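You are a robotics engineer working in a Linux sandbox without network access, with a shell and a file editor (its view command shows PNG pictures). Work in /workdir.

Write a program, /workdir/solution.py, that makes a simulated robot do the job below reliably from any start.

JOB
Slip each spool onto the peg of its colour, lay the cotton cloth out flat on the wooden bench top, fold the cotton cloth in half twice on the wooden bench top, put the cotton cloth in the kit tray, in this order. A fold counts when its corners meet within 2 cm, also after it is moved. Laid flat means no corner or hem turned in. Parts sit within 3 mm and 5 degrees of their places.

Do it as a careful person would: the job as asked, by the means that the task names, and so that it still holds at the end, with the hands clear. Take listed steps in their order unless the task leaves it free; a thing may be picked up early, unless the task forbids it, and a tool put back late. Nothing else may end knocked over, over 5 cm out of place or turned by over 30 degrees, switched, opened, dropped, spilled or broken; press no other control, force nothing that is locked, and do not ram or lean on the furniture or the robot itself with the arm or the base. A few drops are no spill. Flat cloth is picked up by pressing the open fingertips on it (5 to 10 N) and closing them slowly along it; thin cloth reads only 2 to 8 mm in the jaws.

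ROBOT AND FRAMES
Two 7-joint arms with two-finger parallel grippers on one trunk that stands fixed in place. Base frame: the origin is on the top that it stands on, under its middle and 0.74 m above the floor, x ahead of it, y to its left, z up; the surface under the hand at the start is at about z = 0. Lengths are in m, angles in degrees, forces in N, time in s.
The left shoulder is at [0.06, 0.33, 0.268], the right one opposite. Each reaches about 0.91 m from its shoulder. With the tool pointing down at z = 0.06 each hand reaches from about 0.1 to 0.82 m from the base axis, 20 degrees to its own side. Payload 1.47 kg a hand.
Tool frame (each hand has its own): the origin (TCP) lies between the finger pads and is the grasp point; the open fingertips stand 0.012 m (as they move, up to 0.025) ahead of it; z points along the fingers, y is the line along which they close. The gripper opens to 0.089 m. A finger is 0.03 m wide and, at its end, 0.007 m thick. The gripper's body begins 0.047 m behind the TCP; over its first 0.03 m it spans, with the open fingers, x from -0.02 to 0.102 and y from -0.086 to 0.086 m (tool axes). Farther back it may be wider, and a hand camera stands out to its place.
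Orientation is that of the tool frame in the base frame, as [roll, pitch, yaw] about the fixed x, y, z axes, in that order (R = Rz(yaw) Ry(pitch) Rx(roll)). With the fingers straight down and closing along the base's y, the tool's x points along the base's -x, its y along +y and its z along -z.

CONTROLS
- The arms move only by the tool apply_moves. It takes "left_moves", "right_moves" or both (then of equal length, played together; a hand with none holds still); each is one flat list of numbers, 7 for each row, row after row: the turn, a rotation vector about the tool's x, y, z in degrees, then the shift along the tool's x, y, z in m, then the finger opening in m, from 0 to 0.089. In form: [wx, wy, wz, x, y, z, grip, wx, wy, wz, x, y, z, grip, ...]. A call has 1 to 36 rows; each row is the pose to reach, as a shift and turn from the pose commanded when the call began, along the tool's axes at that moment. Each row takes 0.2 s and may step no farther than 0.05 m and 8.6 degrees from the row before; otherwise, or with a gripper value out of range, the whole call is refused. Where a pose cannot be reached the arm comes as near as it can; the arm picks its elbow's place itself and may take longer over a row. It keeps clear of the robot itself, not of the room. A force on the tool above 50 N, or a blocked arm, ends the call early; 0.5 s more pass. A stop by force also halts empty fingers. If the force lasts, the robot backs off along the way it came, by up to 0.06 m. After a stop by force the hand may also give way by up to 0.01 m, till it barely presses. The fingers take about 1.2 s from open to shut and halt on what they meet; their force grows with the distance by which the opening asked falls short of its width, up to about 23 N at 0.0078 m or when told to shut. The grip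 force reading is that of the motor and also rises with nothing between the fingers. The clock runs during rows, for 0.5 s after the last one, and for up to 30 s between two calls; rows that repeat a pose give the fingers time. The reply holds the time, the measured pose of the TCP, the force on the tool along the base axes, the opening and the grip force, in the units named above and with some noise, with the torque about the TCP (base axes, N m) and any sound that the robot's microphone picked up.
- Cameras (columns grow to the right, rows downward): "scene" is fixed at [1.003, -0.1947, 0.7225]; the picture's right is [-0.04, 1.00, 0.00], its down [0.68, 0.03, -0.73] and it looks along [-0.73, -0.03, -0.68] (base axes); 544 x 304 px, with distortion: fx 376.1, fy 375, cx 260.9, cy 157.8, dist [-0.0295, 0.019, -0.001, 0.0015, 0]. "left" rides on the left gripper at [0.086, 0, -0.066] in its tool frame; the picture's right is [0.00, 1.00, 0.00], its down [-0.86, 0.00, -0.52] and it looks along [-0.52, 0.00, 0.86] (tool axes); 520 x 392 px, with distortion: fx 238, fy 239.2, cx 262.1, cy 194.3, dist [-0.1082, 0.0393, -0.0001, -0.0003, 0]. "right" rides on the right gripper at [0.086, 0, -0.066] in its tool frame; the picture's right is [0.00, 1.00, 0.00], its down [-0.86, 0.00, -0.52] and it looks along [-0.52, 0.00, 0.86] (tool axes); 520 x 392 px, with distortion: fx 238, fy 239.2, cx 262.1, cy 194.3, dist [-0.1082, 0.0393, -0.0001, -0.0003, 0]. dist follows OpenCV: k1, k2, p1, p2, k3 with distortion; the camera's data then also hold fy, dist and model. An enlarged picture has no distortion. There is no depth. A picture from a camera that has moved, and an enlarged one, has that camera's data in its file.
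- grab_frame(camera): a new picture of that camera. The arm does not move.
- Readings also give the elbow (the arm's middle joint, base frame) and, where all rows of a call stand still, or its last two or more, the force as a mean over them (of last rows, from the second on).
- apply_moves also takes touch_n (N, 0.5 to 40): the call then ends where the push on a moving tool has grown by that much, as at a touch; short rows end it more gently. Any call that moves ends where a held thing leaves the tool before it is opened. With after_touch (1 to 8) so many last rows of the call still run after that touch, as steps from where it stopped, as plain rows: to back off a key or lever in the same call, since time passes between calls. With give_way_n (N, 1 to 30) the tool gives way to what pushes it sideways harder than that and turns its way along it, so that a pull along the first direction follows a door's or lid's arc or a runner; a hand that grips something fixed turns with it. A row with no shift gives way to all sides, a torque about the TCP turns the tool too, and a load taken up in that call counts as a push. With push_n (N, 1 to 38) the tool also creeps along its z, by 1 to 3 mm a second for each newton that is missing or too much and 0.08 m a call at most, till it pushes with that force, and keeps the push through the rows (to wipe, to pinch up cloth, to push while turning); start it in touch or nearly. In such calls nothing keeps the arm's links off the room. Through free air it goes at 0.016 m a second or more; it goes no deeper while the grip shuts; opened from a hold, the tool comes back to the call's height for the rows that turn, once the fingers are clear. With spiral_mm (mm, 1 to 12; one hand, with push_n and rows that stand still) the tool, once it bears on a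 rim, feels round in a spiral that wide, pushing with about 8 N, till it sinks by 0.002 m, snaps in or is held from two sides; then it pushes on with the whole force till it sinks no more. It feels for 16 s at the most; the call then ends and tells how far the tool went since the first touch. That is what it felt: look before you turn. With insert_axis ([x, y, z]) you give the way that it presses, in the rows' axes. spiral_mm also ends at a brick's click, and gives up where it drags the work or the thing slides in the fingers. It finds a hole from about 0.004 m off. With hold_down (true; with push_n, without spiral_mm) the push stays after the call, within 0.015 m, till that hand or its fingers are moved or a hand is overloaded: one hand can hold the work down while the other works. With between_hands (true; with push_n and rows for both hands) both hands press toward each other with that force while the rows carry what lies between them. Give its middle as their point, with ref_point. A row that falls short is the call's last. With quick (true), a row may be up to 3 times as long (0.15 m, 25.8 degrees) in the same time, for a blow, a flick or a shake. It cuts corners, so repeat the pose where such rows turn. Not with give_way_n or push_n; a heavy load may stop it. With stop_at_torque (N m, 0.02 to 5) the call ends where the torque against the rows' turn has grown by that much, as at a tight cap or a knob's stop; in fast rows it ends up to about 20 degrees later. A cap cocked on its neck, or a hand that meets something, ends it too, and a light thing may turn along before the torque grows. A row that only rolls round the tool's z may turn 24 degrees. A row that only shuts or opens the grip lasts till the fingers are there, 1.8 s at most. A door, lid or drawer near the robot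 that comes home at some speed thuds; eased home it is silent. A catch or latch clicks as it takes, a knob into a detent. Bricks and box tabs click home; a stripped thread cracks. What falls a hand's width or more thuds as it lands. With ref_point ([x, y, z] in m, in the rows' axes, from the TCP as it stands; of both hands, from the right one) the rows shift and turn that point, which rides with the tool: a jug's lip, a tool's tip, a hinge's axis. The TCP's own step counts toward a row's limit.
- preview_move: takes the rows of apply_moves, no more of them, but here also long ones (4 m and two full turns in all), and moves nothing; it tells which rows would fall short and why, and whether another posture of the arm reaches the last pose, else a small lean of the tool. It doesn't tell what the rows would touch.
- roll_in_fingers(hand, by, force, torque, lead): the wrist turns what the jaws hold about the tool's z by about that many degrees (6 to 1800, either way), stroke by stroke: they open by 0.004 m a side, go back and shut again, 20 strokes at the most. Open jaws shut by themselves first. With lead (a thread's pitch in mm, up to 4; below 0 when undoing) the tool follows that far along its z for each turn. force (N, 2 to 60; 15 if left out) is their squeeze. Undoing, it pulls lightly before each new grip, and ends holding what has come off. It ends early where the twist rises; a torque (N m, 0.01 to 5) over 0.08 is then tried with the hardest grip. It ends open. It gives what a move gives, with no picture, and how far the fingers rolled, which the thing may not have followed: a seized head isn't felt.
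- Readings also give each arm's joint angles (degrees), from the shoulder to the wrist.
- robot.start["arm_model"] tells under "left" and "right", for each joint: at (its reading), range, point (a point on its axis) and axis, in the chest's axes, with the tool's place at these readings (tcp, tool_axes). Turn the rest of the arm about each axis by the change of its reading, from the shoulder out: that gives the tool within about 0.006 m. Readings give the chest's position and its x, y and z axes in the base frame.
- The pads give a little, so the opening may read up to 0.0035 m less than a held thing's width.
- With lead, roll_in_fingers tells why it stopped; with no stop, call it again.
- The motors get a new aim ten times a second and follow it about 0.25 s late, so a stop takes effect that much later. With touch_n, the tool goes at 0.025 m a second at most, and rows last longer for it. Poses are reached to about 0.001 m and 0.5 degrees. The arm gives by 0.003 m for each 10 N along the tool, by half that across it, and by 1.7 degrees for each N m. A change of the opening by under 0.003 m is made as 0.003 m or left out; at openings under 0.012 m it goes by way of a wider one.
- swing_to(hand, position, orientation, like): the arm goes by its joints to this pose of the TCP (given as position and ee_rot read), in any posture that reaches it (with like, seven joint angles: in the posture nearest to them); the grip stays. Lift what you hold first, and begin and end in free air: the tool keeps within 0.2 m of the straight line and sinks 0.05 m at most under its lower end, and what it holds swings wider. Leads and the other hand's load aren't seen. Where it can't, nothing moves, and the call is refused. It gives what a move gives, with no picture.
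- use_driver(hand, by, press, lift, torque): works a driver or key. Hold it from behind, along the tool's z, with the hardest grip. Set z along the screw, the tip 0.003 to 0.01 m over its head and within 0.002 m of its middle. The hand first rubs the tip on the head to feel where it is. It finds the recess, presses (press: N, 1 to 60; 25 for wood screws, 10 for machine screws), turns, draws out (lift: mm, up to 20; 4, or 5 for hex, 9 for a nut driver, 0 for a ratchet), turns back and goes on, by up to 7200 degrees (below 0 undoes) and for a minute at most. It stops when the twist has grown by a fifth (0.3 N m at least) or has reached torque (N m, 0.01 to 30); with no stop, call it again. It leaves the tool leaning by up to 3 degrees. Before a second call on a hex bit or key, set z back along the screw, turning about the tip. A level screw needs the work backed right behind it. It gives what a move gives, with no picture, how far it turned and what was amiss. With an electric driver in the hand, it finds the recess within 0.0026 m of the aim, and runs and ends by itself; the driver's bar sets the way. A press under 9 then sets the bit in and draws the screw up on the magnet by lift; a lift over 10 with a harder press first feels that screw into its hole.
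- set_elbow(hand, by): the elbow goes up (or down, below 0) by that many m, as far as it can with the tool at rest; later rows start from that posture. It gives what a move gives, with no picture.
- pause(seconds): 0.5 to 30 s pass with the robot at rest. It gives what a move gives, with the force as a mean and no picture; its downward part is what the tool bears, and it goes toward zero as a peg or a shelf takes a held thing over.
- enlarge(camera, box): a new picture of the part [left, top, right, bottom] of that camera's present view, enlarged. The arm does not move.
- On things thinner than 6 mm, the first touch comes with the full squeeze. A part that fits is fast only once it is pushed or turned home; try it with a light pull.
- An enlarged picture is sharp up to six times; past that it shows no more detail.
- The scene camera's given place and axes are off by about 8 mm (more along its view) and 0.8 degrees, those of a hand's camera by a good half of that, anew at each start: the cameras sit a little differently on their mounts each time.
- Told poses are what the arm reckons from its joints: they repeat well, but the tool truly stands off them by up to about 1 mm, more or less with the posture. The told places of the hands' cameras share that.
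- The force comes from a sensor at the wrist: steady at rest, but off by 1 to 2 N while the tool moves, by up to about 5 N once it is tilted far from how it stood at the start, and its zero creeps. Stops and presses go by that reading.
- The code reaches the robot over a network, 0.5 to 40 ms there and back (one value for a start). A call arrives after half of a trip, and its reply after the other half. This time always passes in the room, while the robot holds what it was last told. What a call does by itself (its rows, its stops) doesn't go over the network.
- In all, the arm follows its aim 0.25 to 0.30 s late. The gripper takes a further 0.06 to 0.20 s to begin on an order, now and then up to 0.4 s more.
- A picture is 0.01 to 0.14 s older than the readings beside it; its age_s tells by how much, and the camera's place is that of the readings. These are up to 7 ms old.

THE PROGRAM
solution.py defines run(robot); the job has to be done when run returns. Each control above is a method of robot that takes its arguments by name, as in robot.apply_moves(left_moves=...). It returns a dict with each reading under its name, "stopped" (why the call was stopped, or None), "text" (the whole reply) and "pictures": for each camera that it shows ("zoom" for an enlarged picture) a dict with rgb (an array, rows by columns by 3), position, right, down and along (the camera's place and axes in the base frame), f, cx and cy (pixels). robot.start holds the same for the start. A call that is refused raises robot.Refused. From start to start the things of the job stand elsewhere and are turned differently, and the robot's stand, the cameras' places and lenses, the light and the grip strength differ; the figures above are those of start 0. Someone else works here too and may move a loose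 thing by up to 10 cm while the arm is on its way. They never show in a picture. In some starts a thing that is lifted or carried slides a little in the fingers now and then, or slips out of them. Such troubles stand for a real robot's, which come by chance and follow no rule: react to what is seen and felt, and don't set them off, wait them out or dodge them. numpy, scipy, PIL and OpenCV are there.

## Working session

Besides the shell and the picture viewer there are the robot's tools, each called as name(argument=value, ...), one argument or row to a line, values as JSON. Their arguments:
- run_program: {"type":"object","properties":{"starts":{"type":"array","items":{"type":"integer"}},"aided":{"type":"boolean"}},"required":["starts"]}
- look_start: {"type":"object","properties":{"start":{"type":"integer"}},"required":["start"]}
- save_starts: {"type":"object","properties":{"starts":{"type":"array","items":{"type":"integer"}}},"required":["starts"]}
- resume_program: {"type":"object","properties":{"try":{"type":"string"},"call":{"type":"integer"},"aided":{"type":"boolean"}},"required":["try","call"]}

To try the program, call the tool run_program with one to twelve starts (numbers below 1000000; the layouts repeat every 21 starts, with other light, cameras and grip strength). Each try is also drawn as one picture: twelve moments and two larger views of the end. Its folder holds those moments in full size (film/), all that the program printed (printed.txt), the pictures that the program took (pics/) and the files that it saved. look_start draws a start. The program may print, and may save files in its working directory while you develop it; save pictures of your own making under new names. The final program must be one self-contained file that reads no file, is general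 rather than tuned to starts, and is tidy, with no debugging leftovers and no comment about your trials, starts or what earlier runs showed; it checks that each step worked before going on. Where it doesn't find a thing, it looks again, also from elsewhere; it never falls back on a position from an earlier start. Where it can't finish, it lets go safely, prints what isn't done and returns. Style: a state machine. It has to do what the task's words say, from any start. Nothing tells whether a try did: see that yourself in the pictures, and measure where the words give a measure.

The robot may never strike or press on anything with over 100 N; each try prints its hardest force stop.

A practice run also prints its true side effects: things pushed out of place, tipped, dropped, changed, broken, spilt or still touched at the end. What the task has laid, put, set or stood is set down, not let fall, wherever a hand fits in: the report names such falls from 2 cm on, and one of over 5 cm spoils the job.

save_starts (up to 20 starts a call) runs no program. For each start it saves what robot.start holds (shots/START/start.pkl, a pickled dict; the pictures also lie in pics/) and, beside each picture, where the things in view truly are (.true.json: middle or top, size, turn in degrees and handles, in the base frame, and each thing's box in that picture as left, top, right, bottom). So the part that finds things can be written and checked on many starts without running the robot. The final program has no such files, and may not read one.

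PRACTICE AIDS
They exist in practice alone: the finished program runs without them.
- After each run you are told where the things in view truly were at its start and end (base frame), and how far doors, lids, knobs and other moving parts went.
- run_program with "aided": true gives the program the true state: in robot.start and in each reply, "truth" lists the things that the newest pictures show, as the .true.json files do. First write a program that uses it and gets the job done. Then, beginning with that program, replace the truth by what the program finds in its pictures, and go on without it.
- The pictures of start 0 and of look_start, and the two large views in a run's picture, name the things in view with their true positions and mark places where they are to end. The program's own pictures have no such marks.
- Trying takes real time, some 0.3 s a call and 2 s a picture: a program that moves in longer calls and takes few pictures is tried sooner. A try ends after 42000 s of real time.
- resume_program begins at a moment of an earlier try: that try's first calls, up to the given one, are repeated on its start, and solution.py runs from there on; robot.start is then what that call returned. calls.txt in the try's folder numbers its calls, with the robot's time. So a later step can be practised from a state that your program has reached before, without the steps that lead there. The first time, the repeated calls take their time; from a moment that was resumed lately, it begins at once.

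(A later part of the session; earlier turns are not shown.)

```bash
cd /workdir && cat src/b_sight.py dev/vis.py dev/hooks.py dev/t_cal.py
```

```text
# ---------------------------------------------------------------- pictures

class View:
    """A picture with the place of its camera; `fix` is that camera's mounting error in the tool frame."""

    def __init__(self, picture, tool=np.eye(3), fix=np.zeros(6)):
        self.picture, self.tool = picture, tool
        self.rgb = np.ascontiguousarray(picture['rgb'])
        turn = tool @ Rotation.from_rotvec(fix[3:]).as_matrix() @ tool.T
        self.position = np.array(picture['position']) + tool @ fix[:3]
        self.axes = turn @ np.array([picture['right'], picture['down'], picture['along']], float).T
        self.matrix = np.array([[picture['f'], 0, picture['cx']], [0, picture.get('fy', picture['f']), picture['cy']], [0, 0, 1.0]])
        self.lens = np.array(picture.get('dist', np.zeros(5)), float)

    def fixed(self, fix):
        return View(self.picture, self.tool, fix)

    def project(self, points):
        seen = (np.asarray(points, float) - self.position) @ self.axes
        flat = seen[..., :2] / np.maximum(seen[..., 2:], 1e-3)
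        x, y = np.moveaxis(np.clip(flat, -2, 2), -1, 0)
        k1, k2, p1, p2, k3 = self.lens
        r2 = x * x + y * y
        gain = 1 + r2 * (k1 + r2 * (k2 + r2 * k3))
        bent = np.stack([x * gain + 2 * p1 * x * y + p2 * (r2 + 2 * x * x), y * gain + p1 * (r2 + 2 * y * y) + 2 * p2 * x * y], -1)
        return bent * self.matrix.diagonal()[:2] + self.matrix[:2, 2]

    def rays(self, pixels):
        flat = cv2.undistortPoints(np.asarray(pixels, float).reshape(-1, 1, 2), self.matrix, self.lens)[:, 0]
        return np.c_[flat, np.ones(len(flat))] @ self.axes.T

    def ground(self, pixels, z=0.0):
        rays = self.rays(pixels)
        return self.position[:2] + rays[:, :2] * ((z - self.position[2]) / np.minimum(rays[:, 2:], -1e-3))

    def sample(self, points):
        """The colours at these points (rows by columns by 3), and which of them are in the picture."""
        pixels = self.project(points).astype(np.float32)
        inside = np.all((pixels > 2) & (pixels < np.array(self.rgb.shape[1::-1]) - 3), axis=-1)
        return cv2.remap(self.rgb, pixels[..., 0], pixels[..., 1], cv2.INTER_CUBIC).astype(np.float32), inside


class Chart:
    """A raster on the bench: columns run along `heading`, rows along the direction 90 degrees to its left."""

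    def __init__(self, centre, half, step, heading=0.0):
        self.centre, self.step = np.array(centre[:2], float), step
        self.axes = np.array([towards(heading), towards(heading + 90)])
        self.middle = np.round(np.broadcast_to(half, 2) / step)
        columns, rows = np.meshgrid(*(np.arange(2 * m + 1) for m in self.middle))
        self.points = self.place(np.stack([columns, rows], -1))

    def place(self, pixels):
        return self.centre + (np.asarray(pixels) - self.middle) * self.step @ self.axes

    def pixel(self, points):
        return (np.asarray(points) - self.centre) @ self.axes.T / self.step + self.middle

    def draw(self, view, z=0.0):
        return view.sample(np.dstack([self.points, np.full(self.points.shape[:2], z)]))


def blur(image, sigma):
    return cv2.GaussianBlur(image.astype(np.float32), (0, 0), sigma)


def disc(radius):
    return cv2.getStructuringElement(cv2.MORPH_ELLIPSE, (2 * int(radius) + 1,) * 2)


def is_wood(rgb):
    red, green, blue = np.moveaxis(rgb, -1, 0)
    return (red > 1.08 * blue) & (red > 0.98 * green) & (red < 1.6 * green) & (blue > 0.4 * red) & (red > 70)


def wood_grain(chart, view):
    """The fine pattern of the wood as seen on the bench's plane, and where there is wood."""
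    rgb, inside = chart.draw(view)
    wood = cv2.erode((inside & is_wood(blur(rgb, 1))).astype(np.uint8), disc(2)).astype(np.float32)
    light = np.log(rgb[..., 1:].mean(-1) + 5)
    grain = (blur(light, 0.8) - blur(light * wood, 4) / (blur(wood, 4) + 1e-6)) * wood
    return np.clip(grain, -0.04, 0.04), wood > 0


def match_grain(chart, first, second, reach, size=14):
    """Patches of wood seen in both pictures: their pixels in each, and how firmly the grain pins them down."""
    (a, in_a), (b, in_b) = first, second
    both = cv2.blur((in_a & in_b).astype(np.float32), (2 * size + 1,) * 2)
    edge, found = size + reach, []
    for row in range(edge, a.shape[0] - edge, size):
        for column in range(edge, a.shape[1] - edge, size):
            if both[row, column] < 0.9:
                continue
            patch = a[row - size:row + size + 1, column - size:column + size + 1]
            score = cv2.matchTemplate(b[row - edge:row + edge + 1, column - edge:column + edge + 1], patch, cv2.TM_CCOEFF_NORMED)
            i, j = np.unravel_index(score.argmax(), score.shape)
            if score[i, j] < 0.55 or not (0 < i < 2 * reach and 0 < j < 2 * reach):
                continue
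            s = score[i - 1:i + 2, j - 1:j + 2].astype(float)
            cross = (s[2, 2] + s[0, 0] - s[2, 0] - s[0, 2]) / 4
            peak = -np.array([[s[1, 0] + s[1, 2] - 2 * s[1, 1], cross], [cross, s[0, 1] + s[2, 1] - 2 * s[1, 1]]])
            if np.linalg.eigvalsh(peak)[0] > 0.005:
                shift = np.linalg.solve(peak, [(s[1, 2] - s[1, 0]) / 2, (s[2, 1] - s[0, 1]) / 2]) + [j - reach, i - reach]
                found.append((chart.place([column, row]), chart.place([column, row] + shift),
                              np.linalg.cholesky(peak / (1.05 - s[1, 1])) / chart.step))
    return found


def calibrate(views, chart, bare):
    """The mounting error of a hand camera: the one that makes the wood look the same from all its views."""
    fix, count = np.zeros(6), 0
    for reach in (12, 5, 3):
        now = [view.fixed(fix) for view in views]
        grains = [(grain, wood & bare) for grain, wood in (wood_grain(chart, view) for view in now)]
        pairs = []
        for i, j in zip(*np.triu_indices(len(views), 1)):
            found = match_grain(chart, grains[i], grains[j], reach)
            if found:
                here, there, firm = map(np.array, zip(*found))
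                pairs.append((i, j, now[i].project(np.pad(here, ((0, 0), (0, 1)))), now[j].project(np.pad(there, ((0, 0), (0, 1)))), firm))

        def misfit(guess):
            seen = [view.fixed(guess) for view in views]
            apart = [np.einsum('ni,nij->nj', seen[i].ground(a) - seen[j].ground(b), firm).ravel() for i, j, a, b, firm in pairs]
            return np.concatenate(apart + [guess / 0.04])

        if not pairs:
            return fix, 0
        for scale in (0.2 * reach, 0.05 * reach):
            fix = optimize.least_squares(misfit, fix, loss='cauchy', f_scale=scale, x_scale=0.01).x
        count = int((np.abs(misfit(fix)[:-6]).reshape(-1, 2).max(1) < 0.4).sum())
    return fix, count
import pickle,glob,sys,os,numpy as np,cv2,time,json
ns={}
exec(''.join(open(f).read() for f in sorted(glob.glob('/workdir/src/[a-d]_*.py'))),ns); globals().update(ns)
def load(f,fix=np.zeros(6)):
    d=pickle.load(open(f,'rb')); h=d['cam']
    v=View(d['pic'],Rotation.from_euler('xyz',d['r'][h+'_ee_rot'],degrees=True).as_matrix() if h!='scene' else np.eye(3),fix); v.truth=d['truth']; v.r=d['r']; v.name=f; return v
def dirs(run): return sorted(glob.glob(f'/workdir/runs/{run}_start*'),key=lambda d:int(d.split('start')[-1]))
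def montage(ims,cols,scale=1.0,path='/workdir/dev/v.png'):
    ims=[cv2.resize(np.clip(i,0,255).astype(np.uint8),None,fx=scale,fy=scale,interpolation=cv2.INTER_AREA) for i in ims]
    H=max(i.shape[0] for i in ims); W=max(i.shape[1] for i in ims)
    ims=[cv2.copyMakeBorder(i if i.ndim==3 else np.dstack([i]*3),0,H-i.shape[0],0,W-i.shape[1],0,0) for i in ims]
    while len(ims)%cols: ims.append(ims[0]*0)
    cv2.imwrite(path,np.vstack([np.hstack(ims[i:i+cols]) for i in range(0,len(ims),cols)])[...,::-1])

# ---- development hooks (not part of the final program)
import os, pickle, time
START = int(os.getcwd().split('start')[-1].split('_')[0])
_LOG = open('log.txt', 'w')
def log(*a): print(*a, file=_LOG, flush=True)
print_ = print
class Dev: t = 0; texts = 0; n = 0; truth = None; t0 = time.time(); tag = ''
def tcloth():
    for t in Dev.truth or []:
        if 'cloth' in t['name']: return t
def tcorners(): return np.array(tcloth()['own_corners'])
def show(tag=''):
    c = tcloth()
    log('TRUE', tag, 'call', Dev.n, c and ' '.join(','.join(str(int(round(x*1000))) for x in p) for p in c['own_corners']), c and c['lies_open'], c and c['top_z'])
_call = Rig.call
def _logged(self, control, **kw):
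    if Dev.n == 0: Dev.truth = self.robot.start.get('truth')
    r = _call(self, control, **kw)
    Dev.n += 1
    if r.get('truth'): Dev.truth = r['truth']
    if r.get('pictures'):
        for name, pic in r['pictures'].items():
            pickle.dump(dict(pic=pic, cam=kw.get('camera'), truth=Dev.truth, r={k: v for k, v in self.now.items() if k not in ('pictures', 'truth', 'text', 'arm_model')}), open(f"k{Dev.n:03d}_{Dev.tag}_{name[0]}{kw.get('camera')}.pkl", 'wb'))
    elif 'left_position' in r:
        opt = ' '.join(f'{k}={v}' for k, v in kw.items() if k not in ('left_moves', 'right_moves', 'like', 'position', 'orientation', 'hand'))
        if control=='apply_moves' and r['time_s']-Dev.t>3+0.2*len(kw.get('left_moves') or kw.get('right_moves'))/7 and Dev.texts<0 and 'touch_n' not in kw: Dev.texts+=1; log('TEXT',r.get('text','')[:1500])
        Dev.t=r['time_s']
        for h in HANDS:
            if h + '_moves' in kw or kw.get('hand') == h:
                log(f"  [{Dev.n}] t={r['time_s']} {h[0]} p={self.position(h).round(4).tolist()} o={[round(x) for x in self.pose(h)[3:6]]} F={r[h+'_force']} w={self.width(h)} gf={self.squeeze(h)} j={[round(x) for x in self.joints(h)]} {opt} {'STOP '+r['stopped'][11:90] if r['stopped'] else ''}")
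    return r
Rig.call = _logged
def expect(g, corners):
    if type(g.robot).__name__ == 'Fake':
        tcloth()['own_corners'] = tcloth()['corners'] = corners; tcloth()['lies_open'] = 0.9
def frame(g,cam,tag): Dev.tag=tag; return g.call('grab_frame',camera=cam)['pictures'][cam]
def zoom(g,cam,box,tag): Dev.tag=tag; return g.call('enlarge',camera=cam,box=box)['pictures']['zoom']
_inv, _gap, _move = Arm.inverse, Rig.gap, Rig.move
def _inv2(self, q, position, rot, steps=12):
    r = _inv(self, q, position, rot, steps)
    if r is None: Dev.why = ('IK', self.hand, np.round(position, 3).tolist(), np.round(rot[:, 2], 2).tolist(), np.round(q).tolist())
    return r
def _gap2(self, balls):
    v = _gap(self, balls)
    if v < 0:
        R = Arm.RADII; D = np.linalg.norm(balls['left'][:, None] - balls['right'], axis=2) - R[:, None] - R
        Dev.why = ('gap', round(v, 3), 'arms', round(D.min(), 3), [int(i) for i in np.unravel_index(D.argmin(), D.shape)], 'wall', [round((b[:, 0] - R).min() - Rig.REAR_LIMIT, 3) for b in balls.values()], [b[-1].round(2).tolist() for b in balls.values()])
    return v
def _move2(self, ways, **o):
    try: return _move(self, ways, **o)
    except Trouble as e:
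        if 'safe' in str(e): log('WHY', Dev.why)
        raise
Arm.inverse, Rig.gap, Rig.move = _inv2, _gap2, _move2
from vis import *
for d in dirs('010'):
    out=d.split('start')[-1]
    for h in ('left','right'):
        V=[load(f) for f in sorted(glob.glob(f'{d}/k*survey_?{h}.pkl'))]
        ch=Chart([0.35,0.25*SIDE[h]],[0.32,0.45],0.002); bare=np.linalg.norm(ch.points-[0.463,0.331],axis=-1)>0.21
        t=time.time(); fix,n=calibrate(V,ch,bare); out+=f' | {h} {np.round(fix[:3]*1000,1)} {np.round(np.degrees(fix[3:]),2)} n={n} {time.time()-t:.1f}s'
        if h=='left':
            for fx in (fix*0,fix):
                E=[]
                for v in V:
                    v2=v.fixed(fx)
                    for s in [[0.507,0.232],[0.514,0.332],[0.38,0.264],[0.422,0.358]]:
                        c=Chart(s,0.02,0.0005); rgb,_=c.draw(v2,0.048); g=blur(rgb.mean(-1),3); m=np.linalg.norm(c.points-s,axis=-1)
                        r=blur(g,14)-g; r[m>0.012]=-99; p=c.points[np.unravel_index(r.argmax(),r.shape)]
                        wgt=np.clip(r-0.5*r.max(),0,None)*(np.linalg.norm(c.points-p,axis=-1)<0.006); E.append((c.points*wgt[...,None]).sum((0,1))/wgt.sum()-s)
                out+=' err %.1f'%(1000*np.median(np.linalg.norm(E,axis=1)))
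    print(out)
```

```bash
cd /workdir && cat dev/lib12.py && cat dev/e17.py
```

```text
def pick_yaw(g,h,q,closing,q2=None,turn=0):
    def cost(y):
        a=wrap(y-g.arm[h].azimuth(q)-180)
        return abs(a) if q2 is None else max(abs(a),abs(a+turn-wrap(g.arm[h].azimuth(q2)-g.arm[h].azimuth(q))))
    return min((closing+90,closing-90),key=cost)
def pinch(g, spots, op, force=7, least=0.0014, lean=(0,0), z=0.031, lift=True):
    g.go({h:[dict(p=[*q,0.10],yaw=y,grip=op,lean=(0,0),ease=True),dict(z=z+0.014,lean=lean),dict(z=z)] for h,(q,y) in spots.items()})
    g.move({h:[dict(rows=4+int(force/6)),dict(grip=0.0)] for h in spots},push_n=force)
    if max(g.width(h) for h in spots)>0.02: log('RECLOSE'); g.move({h:[dict(rows=2,grip=g.width(h)),dict(grip=0.0)] for h in spots},push_n=force)
    w0=[g.width(h) for h in spots]; f0=[g.squeeze(h) for h in spots]
    g.move({h:dict(by=[0,0,0.012+force*0.0003],grip=0.0,rows=2) for h in spots})
    log('PINCH',''.join(h[0] for h in spots),round(op,3),force,'w0',w0,f0,'w',[g.width(h) for h in spots],[g.squeeze(h) for h in spots])
    return [h for h in spots if g.width(h)<least]
def unpinch(g,hs,op):
    g.move({h:[dict(z=0.029)] for h in hs})
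    g.move({h:[dict(rows=3),dict(grip=op+0.004,rows=3)] for h in hs},push_n=3)
    g.move({h:[dict(z=0.08,ease=True)] for h in hs})
def stretch(g):
    g.move({'left':dict(by=[0,0.09,0],ease=True)},touch_n=1.2)
    w=g.position('left')[1]-g.position('right')[1]; log('span',w); show('taut')
    return w-0.003
def lay(g, yc, x0, x1, yaws, span, mode, top=0.355):
    s=np.sign(x1-x0); xm=0.40+0.12*(s<0)
    g.go({h:[dict(z=0.10,ease=True),dict(p=[xm,yc+SIDE[h]*span/2,top+0.02],yaw=yaws[h],lean=(0,0),ease=True)] for h in HANDS})
    w=stretch(g)
    P=lambda h,x,z:[x,yc+SIDE[h]*w/2,z]
    ln=(22*s,0) if mode in (2,3) else (0,0); zf=0.028 if mode in (2,3) else 0.029; dx=-s*0.009*(mode in (2,3))
    end=lambda h:([dict(p=P(h,x1+dx+s*0.012,0.085),lean=ln,step=0.035,ease=True),dict(p=P(h,x1+dx+s*0.012,0.065),lean=ln,step=0.02,ease=True),dict(p=P(h,x1+dx-s*0.022,zf),lean=ln,step=0.016,ease=True)] if mode in (1,3) else
                  [dict(p=P(h,x1+dx-s*0.005,0.075),lean=ln,step=0.035,ease=True),dict(p=P(h,x1+dx-s*0.005,zf),lean=ln,step=0.02,ease=True)])
    g.go({h:[dict(p=P(h,x0,top+0.01),lean=(0,0),step=0.025,ease=True),dict(rows=6),dict(p=P(h,x0+s*0.02,top-0.02),lean=(0,0),step=0.02,ease=True),dict(p=P(h,x0+s*0.07,top-0.05),lean=(0,0),step=0.025,ease=True)]+end(h) for h in HANDS})
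    show('down')
    g.move({h:[dict(grip=0.02 if mode in (2,3) else 0.04,by=[s*0.008,0,0.002],rows=2),dict(by=[0,0,0.04]),dict(z=0.10,lean=(0,0),ease=True),dict(p=P(h,0.42,0.2),lean=(0,0),ease=True)] for h in HANDS})
def view(g,tag,yc):
    g.go({'left':dict(p=[0.40,yc+0.36,0.28],lean=(0,0),yaw=180,ease=True),'right':dict(p=[0.385,yc,0.40],yaw=180,lean=(16,0),ease=True,grip=0.06)})
    zoom(g,'right',[110,10,410,236],tag); show(tag)
    g.go({'right':dict(p=[0.43,yc-0.17,0.25],lean=(0,0),ease=True),'left':dict(p=[0.43,yc+0.2,0.25],ease=True)})
    for h in HANDS: g.level(h)
def ends(s):
    c=tcorners(); order=np.argsort(-s*c[:,0]); lead=order[:2][np.argsort(-c[order[:2],1])]; rest=order[2:][np.argsort(-c[order[2:],1])]
    return c[lead][:,:2],c[rest][:,:2]
def smooth(g,s,force):
    lead,rest=ends(s); e=unit(rest[0]-rest[1]); n=perp(e); n*=s*np.sign(n[0])
    start={h:lead[i]-n*0.013-e*SIDE[h]*0.016 for i,h in enumerate(HANDS)}
    goal={h:rest[i]+n*(0.35-0.013+0.012)-e*SIDE[h]*(0.016-0.008) for i,h in enumerate(HANDS)}
    log('smooth',{h:(goal[h]-start[h]).round(3).tolist() for h in HANDS})
    lean={h:g.arm[h].ease(np.array([*goal[h],0.03,180,0,0,0]),21)[4:6] for h in HANDS}
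    g.go({h:[dict(tip=[*start[h],0.05],yaw=180,grip=0.006,lean=lean[h],ease=True),dict(tip=[*start[h],0.007],lean=lean[h],step=0.03)] for h in HANDS})
    g.move({h:[dict(rows=4),dict(by=[*(goal[h]-start[h]),0],step=0.008,rows=3)] for h in HANDS},push_n=force)
    g.move({h:[dict(by=[0,0,0.02]),dict(z=0.10,ease=True),dict(p=[0.42,g.position(h)[1],0.2],lean=(0,0),ease=True)] for h in HANDS})
def spot(op,c,hem,side,extra=0):
    return c[:2]+hem*(0.014+extra)+side*(op/2+0.005+extra),bearing(side)

def spread(tag):
    c=tcorners(); d=max(dist(a,b) for a in c for b in c); log('SPREAD',tag,round(d*1000)); show(tag); return d
def pinch1(g,h,q,closing,op,force,tilt=(0,0),shift=None,ztip=0.014):
    y=pick_yaw(g,h,q,closing)
    g.go({h:[dict(p=[*q,0.10],yaw=y,grip=op,lean=(0,0),ease=True),dict(tip=[*q,ztip+0.015],lean=tilt),dict(tip=[*q,ztip],lean=tilt)]})
    if shift is None: g.move({h:[dict(rows=5+int(force/6)),dict(grip=0.0)]},push_n=force)
    else:
        n=int(op/0.012)
        g.move({h:[dict(rows=5+int(force/6)),dict(grip=0.0,by=[*shift,0],rows=n),dict(rows=2)]},push_n=force)
    for _ in range(2):
        if g.width(h)>0.018: log('RECLOSE',g.width(h)); g.move({h:[dict(rows=2,grip=g.width(h)),dict(grip=0.0)]},push_n=force)
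    w0,f0=g.width(h),g.squeeze(h)
    g.move({h:dict(by=[0,0,0.012+force*0.0003],grip=0.0,rows=2)})
    log('PINCH1',op,force,'w0',w0,f0,'w',g.width(h),g.squeeze(h))
    return y
def draglay(g,h,end,t,L,long,lean,zf=0.031):
    P=lambda s,hh:[*(end-t*s),zf+hh]
    if long: path=[(L+0.17,L+0.025),(L-0.03,L-0.035),(L*0.45,L*0.55),(0.025,0.03),(0,0)]
    else: path=[(L+0.045,L+0.025),(L-0.03,L-0.01),(L*0.5,L*0.72),(0.03,L*0.3),(0,0)]
    lns=[0,0,0.4*lean,lean,lean]
    g.go({h:[dict(z=zf+L+0.03,step=0.03,lean=(0,0),ease=True),dict(p=P(*path[0]),step=0.03,lean=(0,0),ease=True),dict(rows=4)]}); show('hanging')
    g.go({h:[dict(p=P(*p),lean=t*l,step=0.022,ease=True) for p,l in list(zip(path,lns))[1:]]})
def duo(mid,phi,span,z,lean=(0,0),splay=4,flip={'left':0,'right':0},key='p',**kw):
    d=towards(phi)
    return {h:dict({key:[*(mid+SIDE[h]*d*span/2),z]},yaw=phi+180*(h=='left')+flip[h],lean=np.array(lean)-SIDE[h]*splay*d,**kw) for h in HANDS}
def chain(*steps): return {h:[s[h] for s in steps] for h in HANDS}
def pinch2(g,mid,phi,span,op,force,tilt=(0,0),shift=None,ztip=0.014,splay=4,**k):
    g.go({h:dict(w,p=[mid[0],mid[1]+SIDE[h]*0.17,0.2]) for h,w in duo(mid,phi,span,0.2,grip=op,ease=True,**k).items()})
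    for h in HANDS: g.level(h)
    g.go(chain(duo(mid,phi,span+0.03,0.12,grip=op,splay=splay+3,**k),duo(mid,phi,span,ztip+0.015,tilt,key='tip',splay=splay,**k),duo(mid,phi,span,ztip,tilt,key='tip',splay=splay,**k)))
    if shift is None: g.move({h:[dict(rows=5+int(force/6)),dict(grip=0.0)] for h in HANDS},push_n=force)
    else: g.move({h:[dict(rows=5+int(force/6)),dict(grip=0.0,by=[*shift,0],rows=int(op/0.012)),dict(rows=2)] for h in HANDS},push_n=force)
    for _ in range(2):
        if max(g.width(h) for h in HANDS)>0.018: log('RECLOSE'); g.move({h:[dict(rows=2,grip=g.width(h)*(g.width(h)>0.018)),dict(grip=0.0)] for h in HANDS},push_n=force)
    g.move({h:dict(by=[0,0,0.012+force*0.0003],grip=0.0,rows=2) for h in HANDS})
    for h in HANDS: log('PINCH1',op,force,'w',g.width(h),g.squeeze(h))
def lay2(g,m0,ph0,end,ph,t,span,hang,lean,zf=0.028,slope=0.26,**kw):
    z0=hang+0.0245; run_in=hang-0.01+0.027/slope; start=end-t*run_in; top=z0+0.015; n=1+int(abs(ph-ph0)/15)
    g.go(chain(duo(m0,ph0,span,top+0.015,step=0.025,ease=True,**kw),*[duo(m0+(start-m0)*(k/n)**2,ph0+(ph-ph0)*k/n,span,top+0.015,step=0.025,ease=True,**kw) for k in range(1,n+1)],duo(start,ph,span,top,ease=True,rows=5,**kw))); show('hanging')
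    path=[(hang-0.01,z0-0.012,0),(0.55*hang,0.0245+0.65*hang,0.3),(0.015,zf+0.02,1),(0,zf,1)]
    g.go(chain(*[duo(end-t*s,ph,span,hh,t*lean*k,step=0.022,ease=k<0.3,**kw) for s,hh,k in path]))
def view2(g,tag,c):
    for h in ('left','right'):
        away=dict(by=[0,SIDE[h]*0.10,0.06],lean=(0,0),ease=True)
        if g.can({h:away}): g.go({h:away})
    for h in HANDS: g.level(h)
    g.go({'left':dict(p=[0.40,c[1]+0.40,0.28],lean=(0,0),yaw=180,ease=True),'right':dict(p=[0.385,c[1],0.36],yaw=180,lean=(16,0),ease=True,grip=0.06)})
    zoom(g,'right',[110,10,410,236],tag); show(tag)
    g.go({'right':dict(p=[0.43,c[1]-0.17,0.25],lean=(0,0),ease=True)})
    for h in HANDS: g.level(h)

_g3=Rig.gap
Rig.gap=lambda s,b:_g3(s,b)+0.005
def spools(g,V):
    h='left'; u=towards(-10); v=perp(u); c=np.array([0.463,0.331])
    for k,(q,a) in enumerate(zip(([0.507,0.232],[0.514,0.332],[0.38,0.264],[0.422,0.358]),(.09,.03,-.03,-.09))):
        err=np.array([0,-0.0005]); peg=c+0.1275*v+a*u+err
        g.go({h:[dict(p=[*q,0.11],yaw=180,grip=0.056,lean=(0,0)),dict(z=0.052,step=0.03),dict(grip=0.0)]})
        w=g.width(h)
        g.go({h:[dict(z=0.115),dict(p=[*peg,0.115]),dict(z=0.101),dict(rows=2)]})
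        st=g.move({h:dict(z=0.05,step=0.004)},touch_n=3); z1=g.position(h)[2]; txt=''
        if z1>0.07:
            g.move({h:dict(z=0.051,step=0.004)},touch_n=9); txt='z2 %s'%g.position(h)[2]
        if g.position(h)[2]>0.07:
            g.move({h:dict(rows=4)},push_n=8,spiral_mm=5); txt+=' '+g.now['text'][-330:].replace('\n',' ')
            if 0.058<g.position(h)[2]<0.092: g.move({h:dict(z=0.05,step=0.004)},touch_n=4)
        log('SPOOL',k,'err',round(np.linalg.norm(err)*1000,1),'w',w,'z1',z1,'end',(g.position(h)-[*(peg-err),0]).round(4).tolist(),g.force(h).tolist(),txt)
        g.move({h:[dict(grip=0.045),dict(z=0.11)]})
        if k==2 and 0: return
    log('SPOOLS',[(t['centre'],t['tilt']) for t in Dev.truth or [] if 'spool' in t['name']])
def shut(g,h,force=None,shift=None,op=0.05):
    o=dict(push_n=force) if force else {}
    if shift is None: g.move({h:[dict(rows=6 if force else 1),dict(grip=0.0)]},**o)
    else: g.move({h:[dict(rows=6),dict(grip=0.0,by=[*shift,0],rows=int(op/0.012)),dict(rows=2)]},**o)
    for _ in range(2):
        if g.width(h)>0.018: log('RECLOSE',g.width(h)); g.move({h:[dict(rows=2,grip=g.width(h)),dict(grip=0.0)]},**o)
def run(robot):
    g = Rig(robot); g.right_edge=-0.52
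    for h in HANDS:
        P=np.array([0.40,0.3*SIDE[h],0.30,180,0,0,OPEN]); g.swing(h,P,g.posture(h,P))
    V=(START//21)%12; mode=2; sf=4; op=0.05; f2=10; ins=0.014; slope=0.26; f2=9; rel=0; yc=-0.07
    try: spools(g,V)
    except Trouble as e: log('TROUBLE spools',e)
    try:
        g.go({'left':dict(z=0.2)}); g.go({'left':dict(p=[0.40,0.3,0.3],yaw=180,lean=(0,0),grip=0.06)})
        yaws={}
        for h,k,hem,side in (('right',2,62,148),('left',3,12,-78)):
            if h=='left': g.go({h:dict(p=[0.35,0.0,0.22],lean=(0,0),yaw=120)})
            turn=wrap(180-side)
            for att in range(3):
                q,cl=spot(op+0.005*att,tcorners()[k],towards(hem),towards(side),0.004*att)
                y=pick_yaw(g,h,q,cl,np.array([0.4,yc+SIDE[h]*0.15]),turn)+180*(h=='right'); yaws[h]=y+turn
                if not pinch(g,{h:(q,y)},op+0.005*att): break
                unpinch(g,[h],op)
            else: raise Trouble('no grip')
            if h=='right': g.go({h:dict(by=[0.01,-0.005,0.01])})
        lay(g,yc,0.225,0.555,yaws,0.27,mode); s=1
        expect(g,[[0.25,0.1,0],[0.25,-0.245,0],[0.58,-0.245,0],[0.58,0.1,0]])
        for h in HANDS: g.level(h)
        smooth(g,1,sf); show('laid1s')
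        for s2 in (-1,1):
            if tcloth()['lies_open']>0.94: break
            s=s2
            for att in range(2):
                lead,rest=ends(s); e=unit(lead[0]-lead[1]); n=perp(e); n*=-s*np.sign(n[0]); spots={}; yaws={}
                for i,h in enumerate(HANDS):
                    q,cl=spot(op+0.005*att,lead[i],-e*SIDE[h],n,0.004*att); y=bearing(e); spots[h]=(q,y); yaws[h]=90
                if not pinch(g,spots,op+0.005*att): break
                unpinch(g,HANDS,op)
            else: raise Trouble('no grip')
            if s<0: lay(g,yc,0.615,0.28,yaws,0.29,mode)
            else: lay(g,yc,0.225,0.555,yaws,0.29,mode)
            for h in HANDS: g.level(h)
            smooth(g,s,sf); show('laid2s')
        show('flat'); op=0.045
        for h in HANDS: g.level(h)
        for att in range(2):
            lead,rest=ends(s); e=unit(rest[0]-rest[1]); n=perp(e); n*=s*np.sign(n[0]); spots={}; yaws={}
            for i,h in enumerate(HANDS):
                q=rest[i]+n*0.175-e*SIDE[h]*0.015; spots[h]=(q,bearing(e)+180); yaws[h]=90
            if not pinch(g,spots,op+0.005*att): break
            unpinch(g,HANDS,op)
        else: raise Trouble('no grip')
        w=dist(spots['left'][0],spots['right'][0])-0.003; m0=(spots['left'][0]+spots['right'][0])/2; ph0=bearing(spots['left'][0]-spots['right'][0])
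        t=towards(0); centre=np.array([0.45,-0.07])
        lay2(g,m0,ph0,centre+t*0.0875,90,t,w,0.155,-20,flip={'left':0,'right':180},splay=0,slope=0.3)
        g.move({h:[dict(grip=0.02),dict(by=[*(t*0.035),0.008],rows=3),dict(z=0.12,lean=(0,0),ease=True)] for h in HANDS})
        d=towards(90); expect(g,[[*(centre-t*0.0875+d*0.175*k),0] for k in (1,-1,-1,1)])
        show('fold1'); c=tcorners(); log('SPREAD fold1',round(1000*max(sorted(dist(a,b) for i,a in enumerate(c) for b in c[:i])[:2])))
        sp=9; op2,mid2,sh=((.066,0,.003),(.066,0,0),(.058,0,0),(.075,.035,0),(.066,.026,0),(.085,.045,0))[V//2]; ln=(-20,-38)[V%2]; ins=0.020; F=7; log('VAR',op2,mid2,sh,ln)
        c=tcorners()[:,:2]; order=np.argsort(-c@d); e=unit(c[order[:2]].mean(0)-c[order[2:]].mean(0)); n=-perp(e); hem=c.mean(0)-e*sh; ph=bearing(n); fl={'left':0,'right':0}
        g.go({h:dict(p=[0.46,-0.08+SIDE[h]*0.17,0.2],lean=(0,0),grip=op2,ease=True) for h in HANDS})
        for h in HANDS: g.level(h)
        P=np.array([0.42,-0.20,0.22,ph-8,0,0,op2]); g.swing('right',P,g.posture('right',P))
        qc=hem+n*(0.175-ins); qh=hem+n*ins; m0=(qc+qh)/2; w=dist(qc,qh); c0=tcorners()
        def peek(tag,hs=('right',)):
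            for h in hs: zoom(g,h,[172,160,352,300],tag+h[0])
            dd=(tcorners()-c0)[:,:2]; log('SKIM',tag,(dd@e*1000).round().tolist(),(dd@n*1000).round().tolist(),[(g.width(h),g.squeeze(h)) for h in HANDS])
        g.go(chain(duo(m0,ph,w+0.03,0.10,splay=sp+3,flip=fl),duo(m0,ph,w,0.024,key='tip',splay=sp,flip=fl),duo(m0,ph,w,0.007,key='tip',splay=sp,flip=fl)))
        g.move({h:[dict(rows=6),dict(grip=mid2)] for h in HANDS},push_n=F); peek('a',HANDS)
        if mid2:
            zs={h:0.0015-fingertips(np.r_[g.pose(h)[:6],0.0])[2]+0.0015 for h in HANDS}
            g.move({h:[dict(z=zs[h]+0.001,rows=2),dict(grip=0.0)] for h in HANDS}); peek('b')
        g.move({h:dict(by=[0,0,0.006],grip=0.0,rows=2) for h in HANDS})
        for _ in range(2):
            bad=[h for h in HANDS if g.width(h)>0.009]
            if not bad: break
            peek('j'); g.move({h:[dict(grip=0.028),dict(by=[0,0,-0.003],rows=2)] for h in bad}); peek('o'); g.move({h:[dict(rows=1),dict(grip=0.0)] for h in bad}); peek('r'); g.move({h:dict(by=[0,0,0.003],grip=0.0,rows=2) for h in bad})
        for h in HANDS: log('PINCH1',0,0,'w',g.width(h),g.squeeze(h))
        t=towards(90); centre=np.array([0.42,-0.03]); hang=0.148
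        lay2(g,m0,ph,centre+t*(0.0875-0.01),0,t,w-0.001,hang,ln,zf=0.031,splay=sp,slope=slope,flip=fl); spread('down2'); peek('d')
        expect(g,[[*(centre-towards(0)*0.0875-t*0.0875),0]]*4); h='left'; held=g.pose(h); up=-tool_axes(*held[3:6])[:,2]
        g.move({h:[dict(grip=0.028),dict(by=-tool_axes(*g.pose(h)[3:6])[:,2]*0.04,rows=3),dict(z=0.12,lean=-SIDE[h]*towards(0)*12)] for h in HANDS}); peek('u')
        g.go({'left':dict(by=[0,0.1,0.08],lean=(0,0),ease=True)}); g.go({'right':dict(p=[0.40,-0.2,0.25],lean=(0,0))})
        g.go({h:dict(p=[0.42,centre[1]+0.05,0.30],yaw=180,lean=(12,0),ease=True,grip=0.06)}); zoom(g,h,[110,10,410,236],'fold2'); spread('fold2')
        opr=0.04; g.go({h:[dict(p=held[:3]+up*0.07,yaw=held[3],lean=held[4:6],grip=opr),dict(p=held[:3]+up*0.03)]}); peek('g',['left'])
        zt=max(held[2],0.002-fingertips(np.r_[held[:6],opr])[2]); g.go({h:dict(p=[*held[:2],zt],step=0.015)})
        g.move({h:[dict(rows=1),dict(grip=0.0,z=held[2]-0.001,rows=4),dict(rows=2)]}); peek('h',['left'])
        g.move({h:dict(by=[0,0,0.015],grip=0.0,rows=2)}); log('PINCH1',0,0,'w',g.width(h),g.squeeze(h)); spread('lifted')
        zc=0.072; y=held[3]; dg=towards(45)
        here=g.position(h)[:2]; goal=np.array([0.458,0.30])+towards(52)*0.095; turn=lambda a:dict(yaw=y+a-45,lean=-25*towards(a+20))
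        g.go({h:[dict(p=[*(here+dg*0.01),zc],step=0.02),dict(p=[*(here+towards(75)*0.05),zc],**turn(65),step=0.025),dict(p=[0.45,0.20,zc],**turn(80),step=0.025),dict(p=[*(goal-towards(50)*0.11),zc],**turn(55),step=0.025)]}); spread('mid')
        g.go({h:[dict(p=[*(goal-towards(40)*0.04),0.065],**turn(38),step=0.02),dict(tip=[*goal,0.012],step=0.015)]}); spread('down3')
        g.move({h:[dict(grip=0.03,rows=2),dict(by=[0,0,0.03],rows=2),dict(z=0.14,lean=(0,0))]})
        g.go({h:dict(p=[0.42,0.29,0.36],yaw=180,lean=(10,0),ease=True,grip=0.06)}); zoom(g,h,[110,10,410,236],'fold3'); spread('carried')
    except Trouble as e:
        import traceback; log('TROUBLE',e,traceback.format_exc().split('\n')[1])
    log('real',time.time()-Dev.t0)
```

```bash
cd /workdir && cat dev/e20.py dev/fake.py dev/dry.py dev/tags.py dev/lay.py; ls runs | wc -l; nproc; free -g
```

```text
_g3=Rig.gap
Rig.gap=lambda s,b:_g3(s,b)+0.005
def spools(g,V):
    h='left'; u=towards(-10); v=perp(u); c=np.array([0.463,0.331])
    for k,(q,a) in enumerate(zip(([0.507,0.232],[0.514,0.332],[0.38,0.264],[0.422,0.358]),(.09,.03,-.03,-.09))):
        err=np.array([0,-0.0005]); peg=c+0.1275*v+a*u+err
        g.go({h:[dict(p=[*q,0.11],yaw=180,grip=0.056,lean=(0,0)),dict(z=0.052,step=0.03),dict(grip=0.0)]})
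        w=g.width(h)
        g.go({h:[dict(z=0.115),dict(p=[*peg,0.115]),dict(z=0.101),dict(rows=2)]})
        st=g.move({h:dict(z=0.05,step=0.004)},touch_n=3); z1=g.position(h)[2]; txt=''
        if z1>0.07:
            g.move({h:dict(z=0.051,step=0.004)},touch_n=9); txt='z2 %s'%g.position(h)[2]
        if g.position(h)[2]>0.07:
            g.move({h:dict(rows=4)},push_n=8,spiral_mm=5); txt+=' '+g.now['text'][-330:].replace('\n',' ')
            if 0.058<g.position(h)[2]<0.092: g.move({h:dict(z=0.05,step=0.004)},touch_n=4)
        log('SPOOL',k,'err',round(np.linalg.norm(err)*1000,1),'w',w,'z1',z1,'end',(g.position(h)-[*(peg-err),0]).round(4).tolist(),g.force(h).tolist(),txt)
        g.move({h:[dict(grip=0.045),dict(z=0.11)]})
        if k==2 and 0: return
    log('SPOOLS',[(t['centre'],t['tilt']) for t in Dev.truth or [] if 'spool' in t['name']])
def shut(g,h,force=None,shift=None,op=0.05):
    o=dict(push_n=force) if force else {}
    if shift is None: g.move({h:[dict(rows=6 if force else 1),dict(grip=0.0)]},**o)
    else: g.move({h:[dict(rows=6),dict(grip=0.0,by=[*shift,0],rows=int(op/0.012)),dict(rows=2)]},**o)
    for _ in range(2):
        if g.width(h)>0.018: log('RECLOSE',g.width(h)); g.move({h:[dict(rows=2,grip=g.width(h)),dict(grip=0.0)]},**o)
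def notch(rgb):
    x=rgb.astype(float); wood=(x[...,0]>1.12*x[...,2])&(x[...,0]>50)
    blue=(x[...,2]>1.15*x[...,0])&(x[...,2]>25)
    stop=blue|(x.max(2)<45)
    H,W=wood.shape; first=np.where(stop.any(0),stop.argmax(0),H)
    depth=np.array([wood[:first[i],i].nonzero()[0].max(initial=0) for i in range(W)])
    mid=depth[int(W*.38):int(W*.68)]; side=np.median(np.r_[depth[int(W*.15):int(W*.35)],depth[int(W*.7):int(W*.9)]])
    return int(np.sort(mid)[-3]-side)
def run(robot):
    g = Rig(robot); g.right_edge=-0.52
    for h in HANDS:
        P=np.array([0.40,0.3*SIDE[h],0.30,180,0,0,OPEN]); g.swing(h,P,g.posture(h,P))
    V=(START//21)%12; mode=2; sf=4; op=0.05; f2=10; ins=0.014; slope=0.26; f2=9; rel=0; yc=-0.07
    try:
        g.go({'left':dict(z=0.2)}); g.go({'left':dict(p=[0.40,0.3,0.3],yaw=180,lean=(0,0),grip=0.06)})
        yaws={}
        for h,k,hem,side in (('right',2,62,148),('left',3,12,-78)):
            if h=='left': g.go({h:dict(p=[0.35,0.0,0.22],lean=(0,0),yaw=120)})
            turn=wrap(180-side)
            for att in range(3):
                q,cl=spot(op+0.005*att,tcorners()[k],towards(hem),towards(side),0.004*att)
                y=pick_yaw(g,h,q,cl,np.array([0.4,yc+SIDE[h]*0.15]),turn)+180*(h=='right'); yaws[h]=y+turn
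                if not pinch(g,{h:(q,y)},op+0.005*att): break
                unpinch(g,[h],op)
            else: raise Trouble('no grip')
            if h=='right': g.go({h:dict(by=[0.01,-0.005,0.01])})
        lay(g,yc,0.225,0.555,yaws,0.27,mode); s=1
        expect(g,[[0.25,0.1,0],[0.25,-0.245,0],[0.58,-0.245,0],[0.58,0.1,0]])
        for h in HANDS: g.level(h)
        smooth(g,1,sf); show('laid1s')
        for s2 in (-1,1):
            if tcloth()['lies_open']>0.94: break
            s=s2
            for att in range(2):
                lead,rest=ends(s); e=unit(lead[0]-lead[1]); n=perp(e); n*=-s*np.sign(n[0]); spots={}; yaws={}
                for i,h in enumerate(HANDS):
                    q,cl=spot(op+0.005*att,lead[i],-e*SIDE[h],n,0.004*att); y=bearing(e); spots[h]=(q,y); yaws[h]=90
                if not pinch(g,spots,op+0.005*att): break
                unpinch(g,HANDS,op)
            else: raise Trouble('no grip')
            if s<0: lay(g,yc,0.615,0.28,yaws,0.29,mode)
            else: lay(g,yc,0.225,0.555,yaws,0.29,mode)
            for h in HANDS: g.level(h)
            smooth(g,s,sf); show('laid2s')
        show('flat'); op=0.045
        for h in HANDS: g.level(h)
        for att in range(2):
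            c=tcorners()[:,:2].copy()
            if type(robot).__name__!='Fake': c[1]=c[0]+c[2]-c[3]
            o=np.argsort(-c[:,1]); mids=[c[o[:2]].mean(0),c[o[2:]].mean(0)]; e=unit(mids[0]-mids[1]); spots={}; yaws={}
            for i,h in enumerate(HANDS):
                q=mids[i]-e*SIDE[h]*0.016; spots[h]=(q,bearing(e)+180); yaws[h]=90
            if not pinch(g,spots,op+0.005*att): break
            unpinch(g,HANDS,op)
        else: raise Trouble('no grip')
        w=dist(spots['left'][0],spots['right'][0])-0.003; m0=(spots['left'][0]+spots['right'][0])/2; ph0=bearing(spots['left'][0]-spots['right'][0])
        t=towards(0); centre=np.array([0.45,-0.07])
        lay2(g,m0,ph0,centre+t*0.0875,90,t,w,0.155,-20,flip={'left':0,'right':180},splay=0,slope=0.3)
        g.move({h:[dict(grip=0.02),dict(by=[*(t*0.035),0.008],rows=3),dict(z=0.12,lean=(0,0),ease=True)] for h in HANDS})
        d=towards(90); expect(g,[[*(centre-t*0.0875+d*0.175*k),0] for k in (1,-1,-1,1)])
        show('fold1'); c=tcorners(); log('SPREAD fold1',round(1000*max(sorted(dist(a,b) for i,a in enumerate(c) for b in c[:i])[:2])))
        sp=11; mode2=('two','two','two','two','two','two','two','two','kink','kink','one','one')[V]; seed=(0.012,0.022)[V%2]; op2=(0.046,0.052)[V//2%2]-0.004*(V%2); ln=-20; F=7; log('VAR',mode2,seed,op2)
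        c=tcorners()[:,:2]; ym=(c[:,1].min()+c[:,1].max())/2; xh=c[:,0].mean(); qh=np.array([xh+(0.018 if mode2=='one' else 0.024),ym]); qc=np.array([xh+0.150,(ym-0.07)/2]); e=d; n=towards(0); fl={'left':0,'right':0}; ph=0
        g.go({h:dict(p=[0.46,-0.08+SIDE[h]*0.17,0.2],lean=(0,0),grip=0.084,ease=True) for h in HANDS})
        for h in HANDS: g.level(h)
        P=np.array([0.42,-0.20,0.22,ph-8,0,0,0.084]); g.swing('right',P,g.posture('right',P))
        m0=(qc+qh)/2; w=dist(qc,qh); c0=tcorners(); ph=bearing(qc-qh); log('PH',ph,qc,qh); hs=('right',) if mode2=='one' else HANDS
        if mode2=='one': sp=0
        only=lambda ways:{h:ways[h] for h in hs}
        def peek(tag,hs=('right',)):
            for h in hs: pic=zoom(g,h,[172,160,352,300],tag+h[0])
            dd=(tcorners()-c0)[:,:2]; k=notch(pic['rgb']); log('SKIM',tag,(dd@e*1000).round().tolist(),(dd@n*1000).round().tolist(),[(g.width(h),g.squeeze(h)) for h in HANDS],'notch',k); return k
        at=lambda z,grip:only(duo(m0,ph,w,z,key='tip',splay=sp,flip=fl,grip=grip))
        seq=lambda *st:{h:[s[h] for s in st] for h in hs}
        g.go(seq(duo(m0,ph,w+0.03,0.10,splay=sp+3,flip=fl),at(0.024,0.084)))
        for att in range(3):
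            g.go(seq(at(0.012,0.084),at(0.006,0.084)))
            g.move({h:[dict(rows=6),dict(grip=0.084-seed-0.006*att)] for h in hs},push_n=F); peek('s')
            g.move(seq(at(0.022,0.080),at(0.026,op2),at(0.026,op2),at(0.014,op2),at(0.006,op2)))
            g.move({h:[dict(rows=6),dict(grip=op2-0.022)] for h in hs},push_n=F)
            if peek('a',hs)>27 or att==2: break
            g.move({h:[dict(rows=2),dict(grip=op2+seed+0.004,rows=8)] for h in hs},push_n=F); peek('u')
            g.move(seq(at(0.02,op2+seed+0.004),at(0.02,0.084)))
        g.move({h:[dict(z=0.0045-fingertips(np.r_[g.pose(h)[:6],0.0])[2],rows=2),dict(grip=0.0)] for h in hs}); peek('b',hs)
        g.move({h:dict(by=[0,0,0.012],grip=0.0,rows=2) for h in hs}); peek('c')
        for h in HANDS: log('PINCH1',0,0,'w',g.width(h),g.squeeze(h))
        if mode2=='kink':
            g.go({'left':[dict(by=[0,0,-0.008]),dict(grip=0.03,rows=2),dict(by=[0.01,0,0.05]),dict(p=[0.52,0.12,0.2],lean=(0,0),ease=True)]}); hs=('right',); sp=0
        t=towards(90); end=np.array([0.39,0.06]); w-=0.001; top=0.19; kw=dict(splay=sp,flip=fl); zf=0.031
        path=[(0.285,top,0),(0.15,top-0.034,0),(0.10,top-0.058,0.15),(0.045,0.085,0.6),(0.015,zf+0.02,1),(0,zf,1)]; start=end-t*path[0][0]
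        g.go(seq(duo(m0,ph,w,top+0.02,step=0.025,ease=True,**kw),duo(start,0,w,top+0.02,step=0.03,ease=True,**kw),duo(start,0,w,top+0.01,ease=True,rows=4,**kw))); show('hanging')
        g.go(seq(*[duo(end-t*s,0,w,hh,t*ln*k,step=0.022,ease=k<0.1,**kw) for s,hh,k in path])); spread('down2')
        centre=end-t*0.08; expect(g,[[*(centre-towards(0)*0.0875-t*0.0875),0]]*4); h=hs[0]; held=g.pose(h); up=-tool_axes(*held[3:6])[:,2]
        g.move({h:[dict(grip=0.028),dict(by=-tool_axes(*g.pose(h)[3:6])[:,2]*0.04,rows=3),dict(z=0.12,lean=-SIDE[h]*towards(0)*12)] for h in hs})
        g.go({'left':dict(p=[0.46,0.16,0.2],lean=(0,0),ease=True)}); g.go({'right':dict(p=[0.42,-0.32,0.2],lean=(0,0),yaw=-50)}); g.level('left')
        g.go({'left':dict(p=[0.40,centre[1]+0.02,0.30],yaw=180,lean=(12,0),ease=True,grip=0.06)}); zoom(g,'left',[150,80,410,276],'fold2'); spread('fold2')
        if h=='left':
            opr=0.04; g.go({h:[dict(p=held[:3]+up*0.07,yaw=held[3],lean=held[4:6],grip=opr),dict(p=held[:3]+up*0.03)]})
            zt=max(held[2],0.002-fingertips(np.r_[held[:6],opr])[2]); g.go({h:dict(p=[*held[:2],zt],step=0.015)})
            g.move({h:[dict(rows=1),dict(grip=0.0,z=held[2]-0.001,rows=4),dict(rows=2)]})
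            g.move({h:dict(by=[0,0,0.015],grip=0.0,rows=2)}); log('PINCH1',0,0,'w',g.width(h),g.squeeze(h))
            t=towards(60); end=np.array([0.49,0.10]); y=held[3]+15; P=lambda s,z:[*(end-t*s),z]
            g.go({h:[dict(p=P(0.2,0.29),yaw=y,lean=(0,0),step=0.03,ease=True),dict(p=P(0.36,0.28),step=0.03,ease=True),dict(rows=4)]}); spread('hangC')
            g.go({h:[dict(p=P(s,z),lean=-20*k*t,step=0.025,ease=k<0.1) for s,z,k in ((0.36,0.262,0),(0.2,0.222,0),(0.09,0.14,0.5),(0.02,0.06,1),(0,0.033,1))]}); spread('down3')
            g.move({h:[dict(grip=0.03,rows=2),dict(by=[0,0,0.03],rows=2),dict(z=0.14,lean=(0,0))]})
            g.go({h:dict(p=[0.42,0.03,0.30],yaw=180,lean=(12,0),ease=True,grip=0.06)}); zoom(g,h,[150,80,410,276],'fold3'); spread('carried')
    except Trouble as e:
        import traceback; log('TROUBLE',e,traceback.format_exc().split('\n')[1])
    log('real',time.time()-Dev.t0)
# kinematic stand-in for the robot, to catch planning errors offline
import pickle,numpy as np,json,glob,os,sys
from scipy.spatial.transform import Rotation
class Fake:
    class Refused(Exception): pass
    def __init__(s,n,ns):
        s.start=pickle.load(open(f'/workdir/shots/{n}/start.pkl','rb')); s.ns=ns
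        s.start['truth']=json.load(open(f'/workdir/shots/{n}/pics/000_scene.true.json'))['things']
        s.r=dict(s.start); s.r['pictures']={}
        s.arm={h:ns['Arm'](h,s.start['arm_model'][h],np.array(s.start['chest position'])) for h in ('left','right')}
    def _set(s,h,p,R,q):
        s.r[h+'_position']=list(p); s.r[h+'_ee_rot']=list(Rotation.from_matrix(R).as_euler('xyz',degrees=True)); s.r[h+'_joint angles']=list(q)
    def swing_to(s,hand,position,orientation,like):
        s._set(hand,position,Rotation.from_euler('xyz',orientation,degrees=True).as_matrix(),like); s.r['time_s']+=3.5; return dict(s.r)
    def apply_moves(s,left_moves=None,right_moves=None,**o):
        for h,m in (('left',left_moves),('right',right_moves)):
            if m is None: continue
            m=np.array(m).reshape(-1,7); p0=np.array(s.r[h+'_position']); R0=Rotation.from_euler('xyz',s.r[h+'_ee_rot'],degrees=True).as_matrix(); q=np.array(s.r[h+'_joint angles'])
            pp,Rp=p0,R0
            for row in m:
                p=p0+R0@row[3:6]; R=R0@Rotation.from_rotvec(row[:3],degrees=True).as_matrix()
                assert np.linalg.norm(p-pp)<=0.05 and s.ns['turn_between'](R,Rp)<=8.6,('row too long',np.linalg.norm(p-pp),s.ns['turn_between'](R,Rp))
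                q2=s.arm[h].inverse(q,p,R,30); q=q if q2 is None else q2; pp,Rp=p,R
            s._set(h,p,R,q); s.r[h+'_width']=max(m[-1,6],0.002); s.r[h+'_gripper_force']=22 if m[-1,6]==0 else 0
        s.r['time_s']=round(s.r['time_s']+0.5+0.2*(len(left_moves or right_moves)//7),1); return dict(s.r)
    def set_elbow(s,hand,by):
        p=np.array(s.r[hand+'_position']); R=Rotation.from_euler('xyz',s.r[hand+'_ee_rot'],degrees=True).as_matrix(); q=np.array(s.r[hand+'_joint angles'])
        for _ in range(60):
            q2=q.copy(); q2[2]*=0.8; q2=s.arm[hand].inverse(q2,p,R,30); q=q if q2 is None else q2
        s._set(hand,p,R,q); s.r['time_s']+=2; return dict(s.r)
    def pause(s,seconds): return dict(s.r)
    def grab_frame(s,camera): return dict(stopped=None,pictures={camera:s.start['pictures'][camera]})
    def enlarge(s,camera,box): return dict(stopped=None,pictures={'zoom':s.start['pictures'][camera]})
def load(n,path='/workdir/solution.py'):
    os.makedirs(f'/tmp/start{n}',exist_ok=True); os.chdir(f'/tmp/start{n}')
    ns={}; exec(compile(open(path).read(),path,'exec'),ns); return ns
import sys,time; sys.path.insert(0,'/workdir/dev')
from fake import *
n=int(sys.argv[1]); ns=load(n); f=Fake(n%21 if n>39 else n,ns); t=time.time(); ns['run'](f); print('cpu',time.time()-t); print(open('log.txt').read()[-int(sys.argv[2]) if len(sys.argv)>2 else -3000:])
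import sys,glob,cv2,numpy as np,pickle,os
# tags.py RUN starts(comma|all) tag[,tag] cols scale
run,starts,tags,cols,sc=sys.argv[1],sys.argv[2],sys.argv[3].split(','),int(sys.argv[4]),float(sys.argv[5])
ds=sorted(glob.glob(f'runs/{run}_start*'),key=lambda d:int(d.split('start')[-1])) if starts=='all' else [f'runs/{run}_start{s}' for s in starts.split(',')]
ims=[]
for d in ds:
    fs=sorted(f for t in tags for f in glob.glob(f'{d}/k*_{t}*.pkl'))
    row=[]
    for f in fs:
        x=pickle.load(open(f,'rb'))['pic']['rgb'][...,::-1]; x=cv2.copyMakeBorder(x[:392,:520],0,392-min(392,x.shape[0]),0,0,0)
        x=cv2.resize(x,None,fx=sc,fy=sc,interpolation=cv2.INTER_AREA)
        cv2.putText(x,d.split('start')[-1]+' '+os.path.basename(f)[1:-4],(3,13),0,0.42,(0,0,255),1); row.append(x)
    if cols<0:
        row=row[:-cols]
        while row and len(row)<-cols: row.append(row[0]*0)
    ims+=row
cols=abs(cols)
while len(ims)%cols: ims.append(ims[0]*0)
cv2.imwrite('dev/v.png',np.vstack([np.hstack(ims[i:i+cols]) for i in range(0,len(ims),cols)])); print(len(ims))
import json,numpy as np,glob
L=np.array([.06,.33]);R=np.array([.06,-.33])
for s in range(21):
    T=[]
    for f in glob.glob(f'shots/{s}/pics/*.true.json')+glob.glob(f'shots/{s+21}/pics/*.true.json'): T+=json.load(open(f))['things']
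    t=[x for x in T if x['name']=='kit tray' and 'centre' in x][0]
    b=[x for x in T if 'bench' in x['name']]
    th=np.radians(t['yaw']);u=np.array([np.cos(th),np.sin(th)]);v=np.array([-u[1],u[0]]);c=np.array(t['centre'][:2])
    pegs=[c+.1275*v+a*u for a in (.09,.03,-.03,-.09)]
    sp=[c+a*u+b_*v for a,b_ in ((-.05,.02),(-.075,-.08),(.05,.01),(.06,-.09))]
    f=lambda P:' '.join(f'{np.linalg.norm(p-L):.2f}/{np.linalg.norm(p-R):.2f}' for p in P)
    cs=np.array([c+a*.131*u+b_*.161*v for a in(-1,1) for b_ in(-1,1)]); k=cs[:,1].argmin()
    print(s,'pegs',f(pegs),'| spools',f(sp),'| comp',f([c-.0315*v]),'| low',cs[k].round(2),'front',b and round(b[0]['top'][0]+.4025,2),'right',b and round(b[0]['top'][1]-.7,2))
209
2
               total        used        free      shared  buff/cache   available
Mem:               3           0           3           0           0           3
Swap:              0           0           0
```

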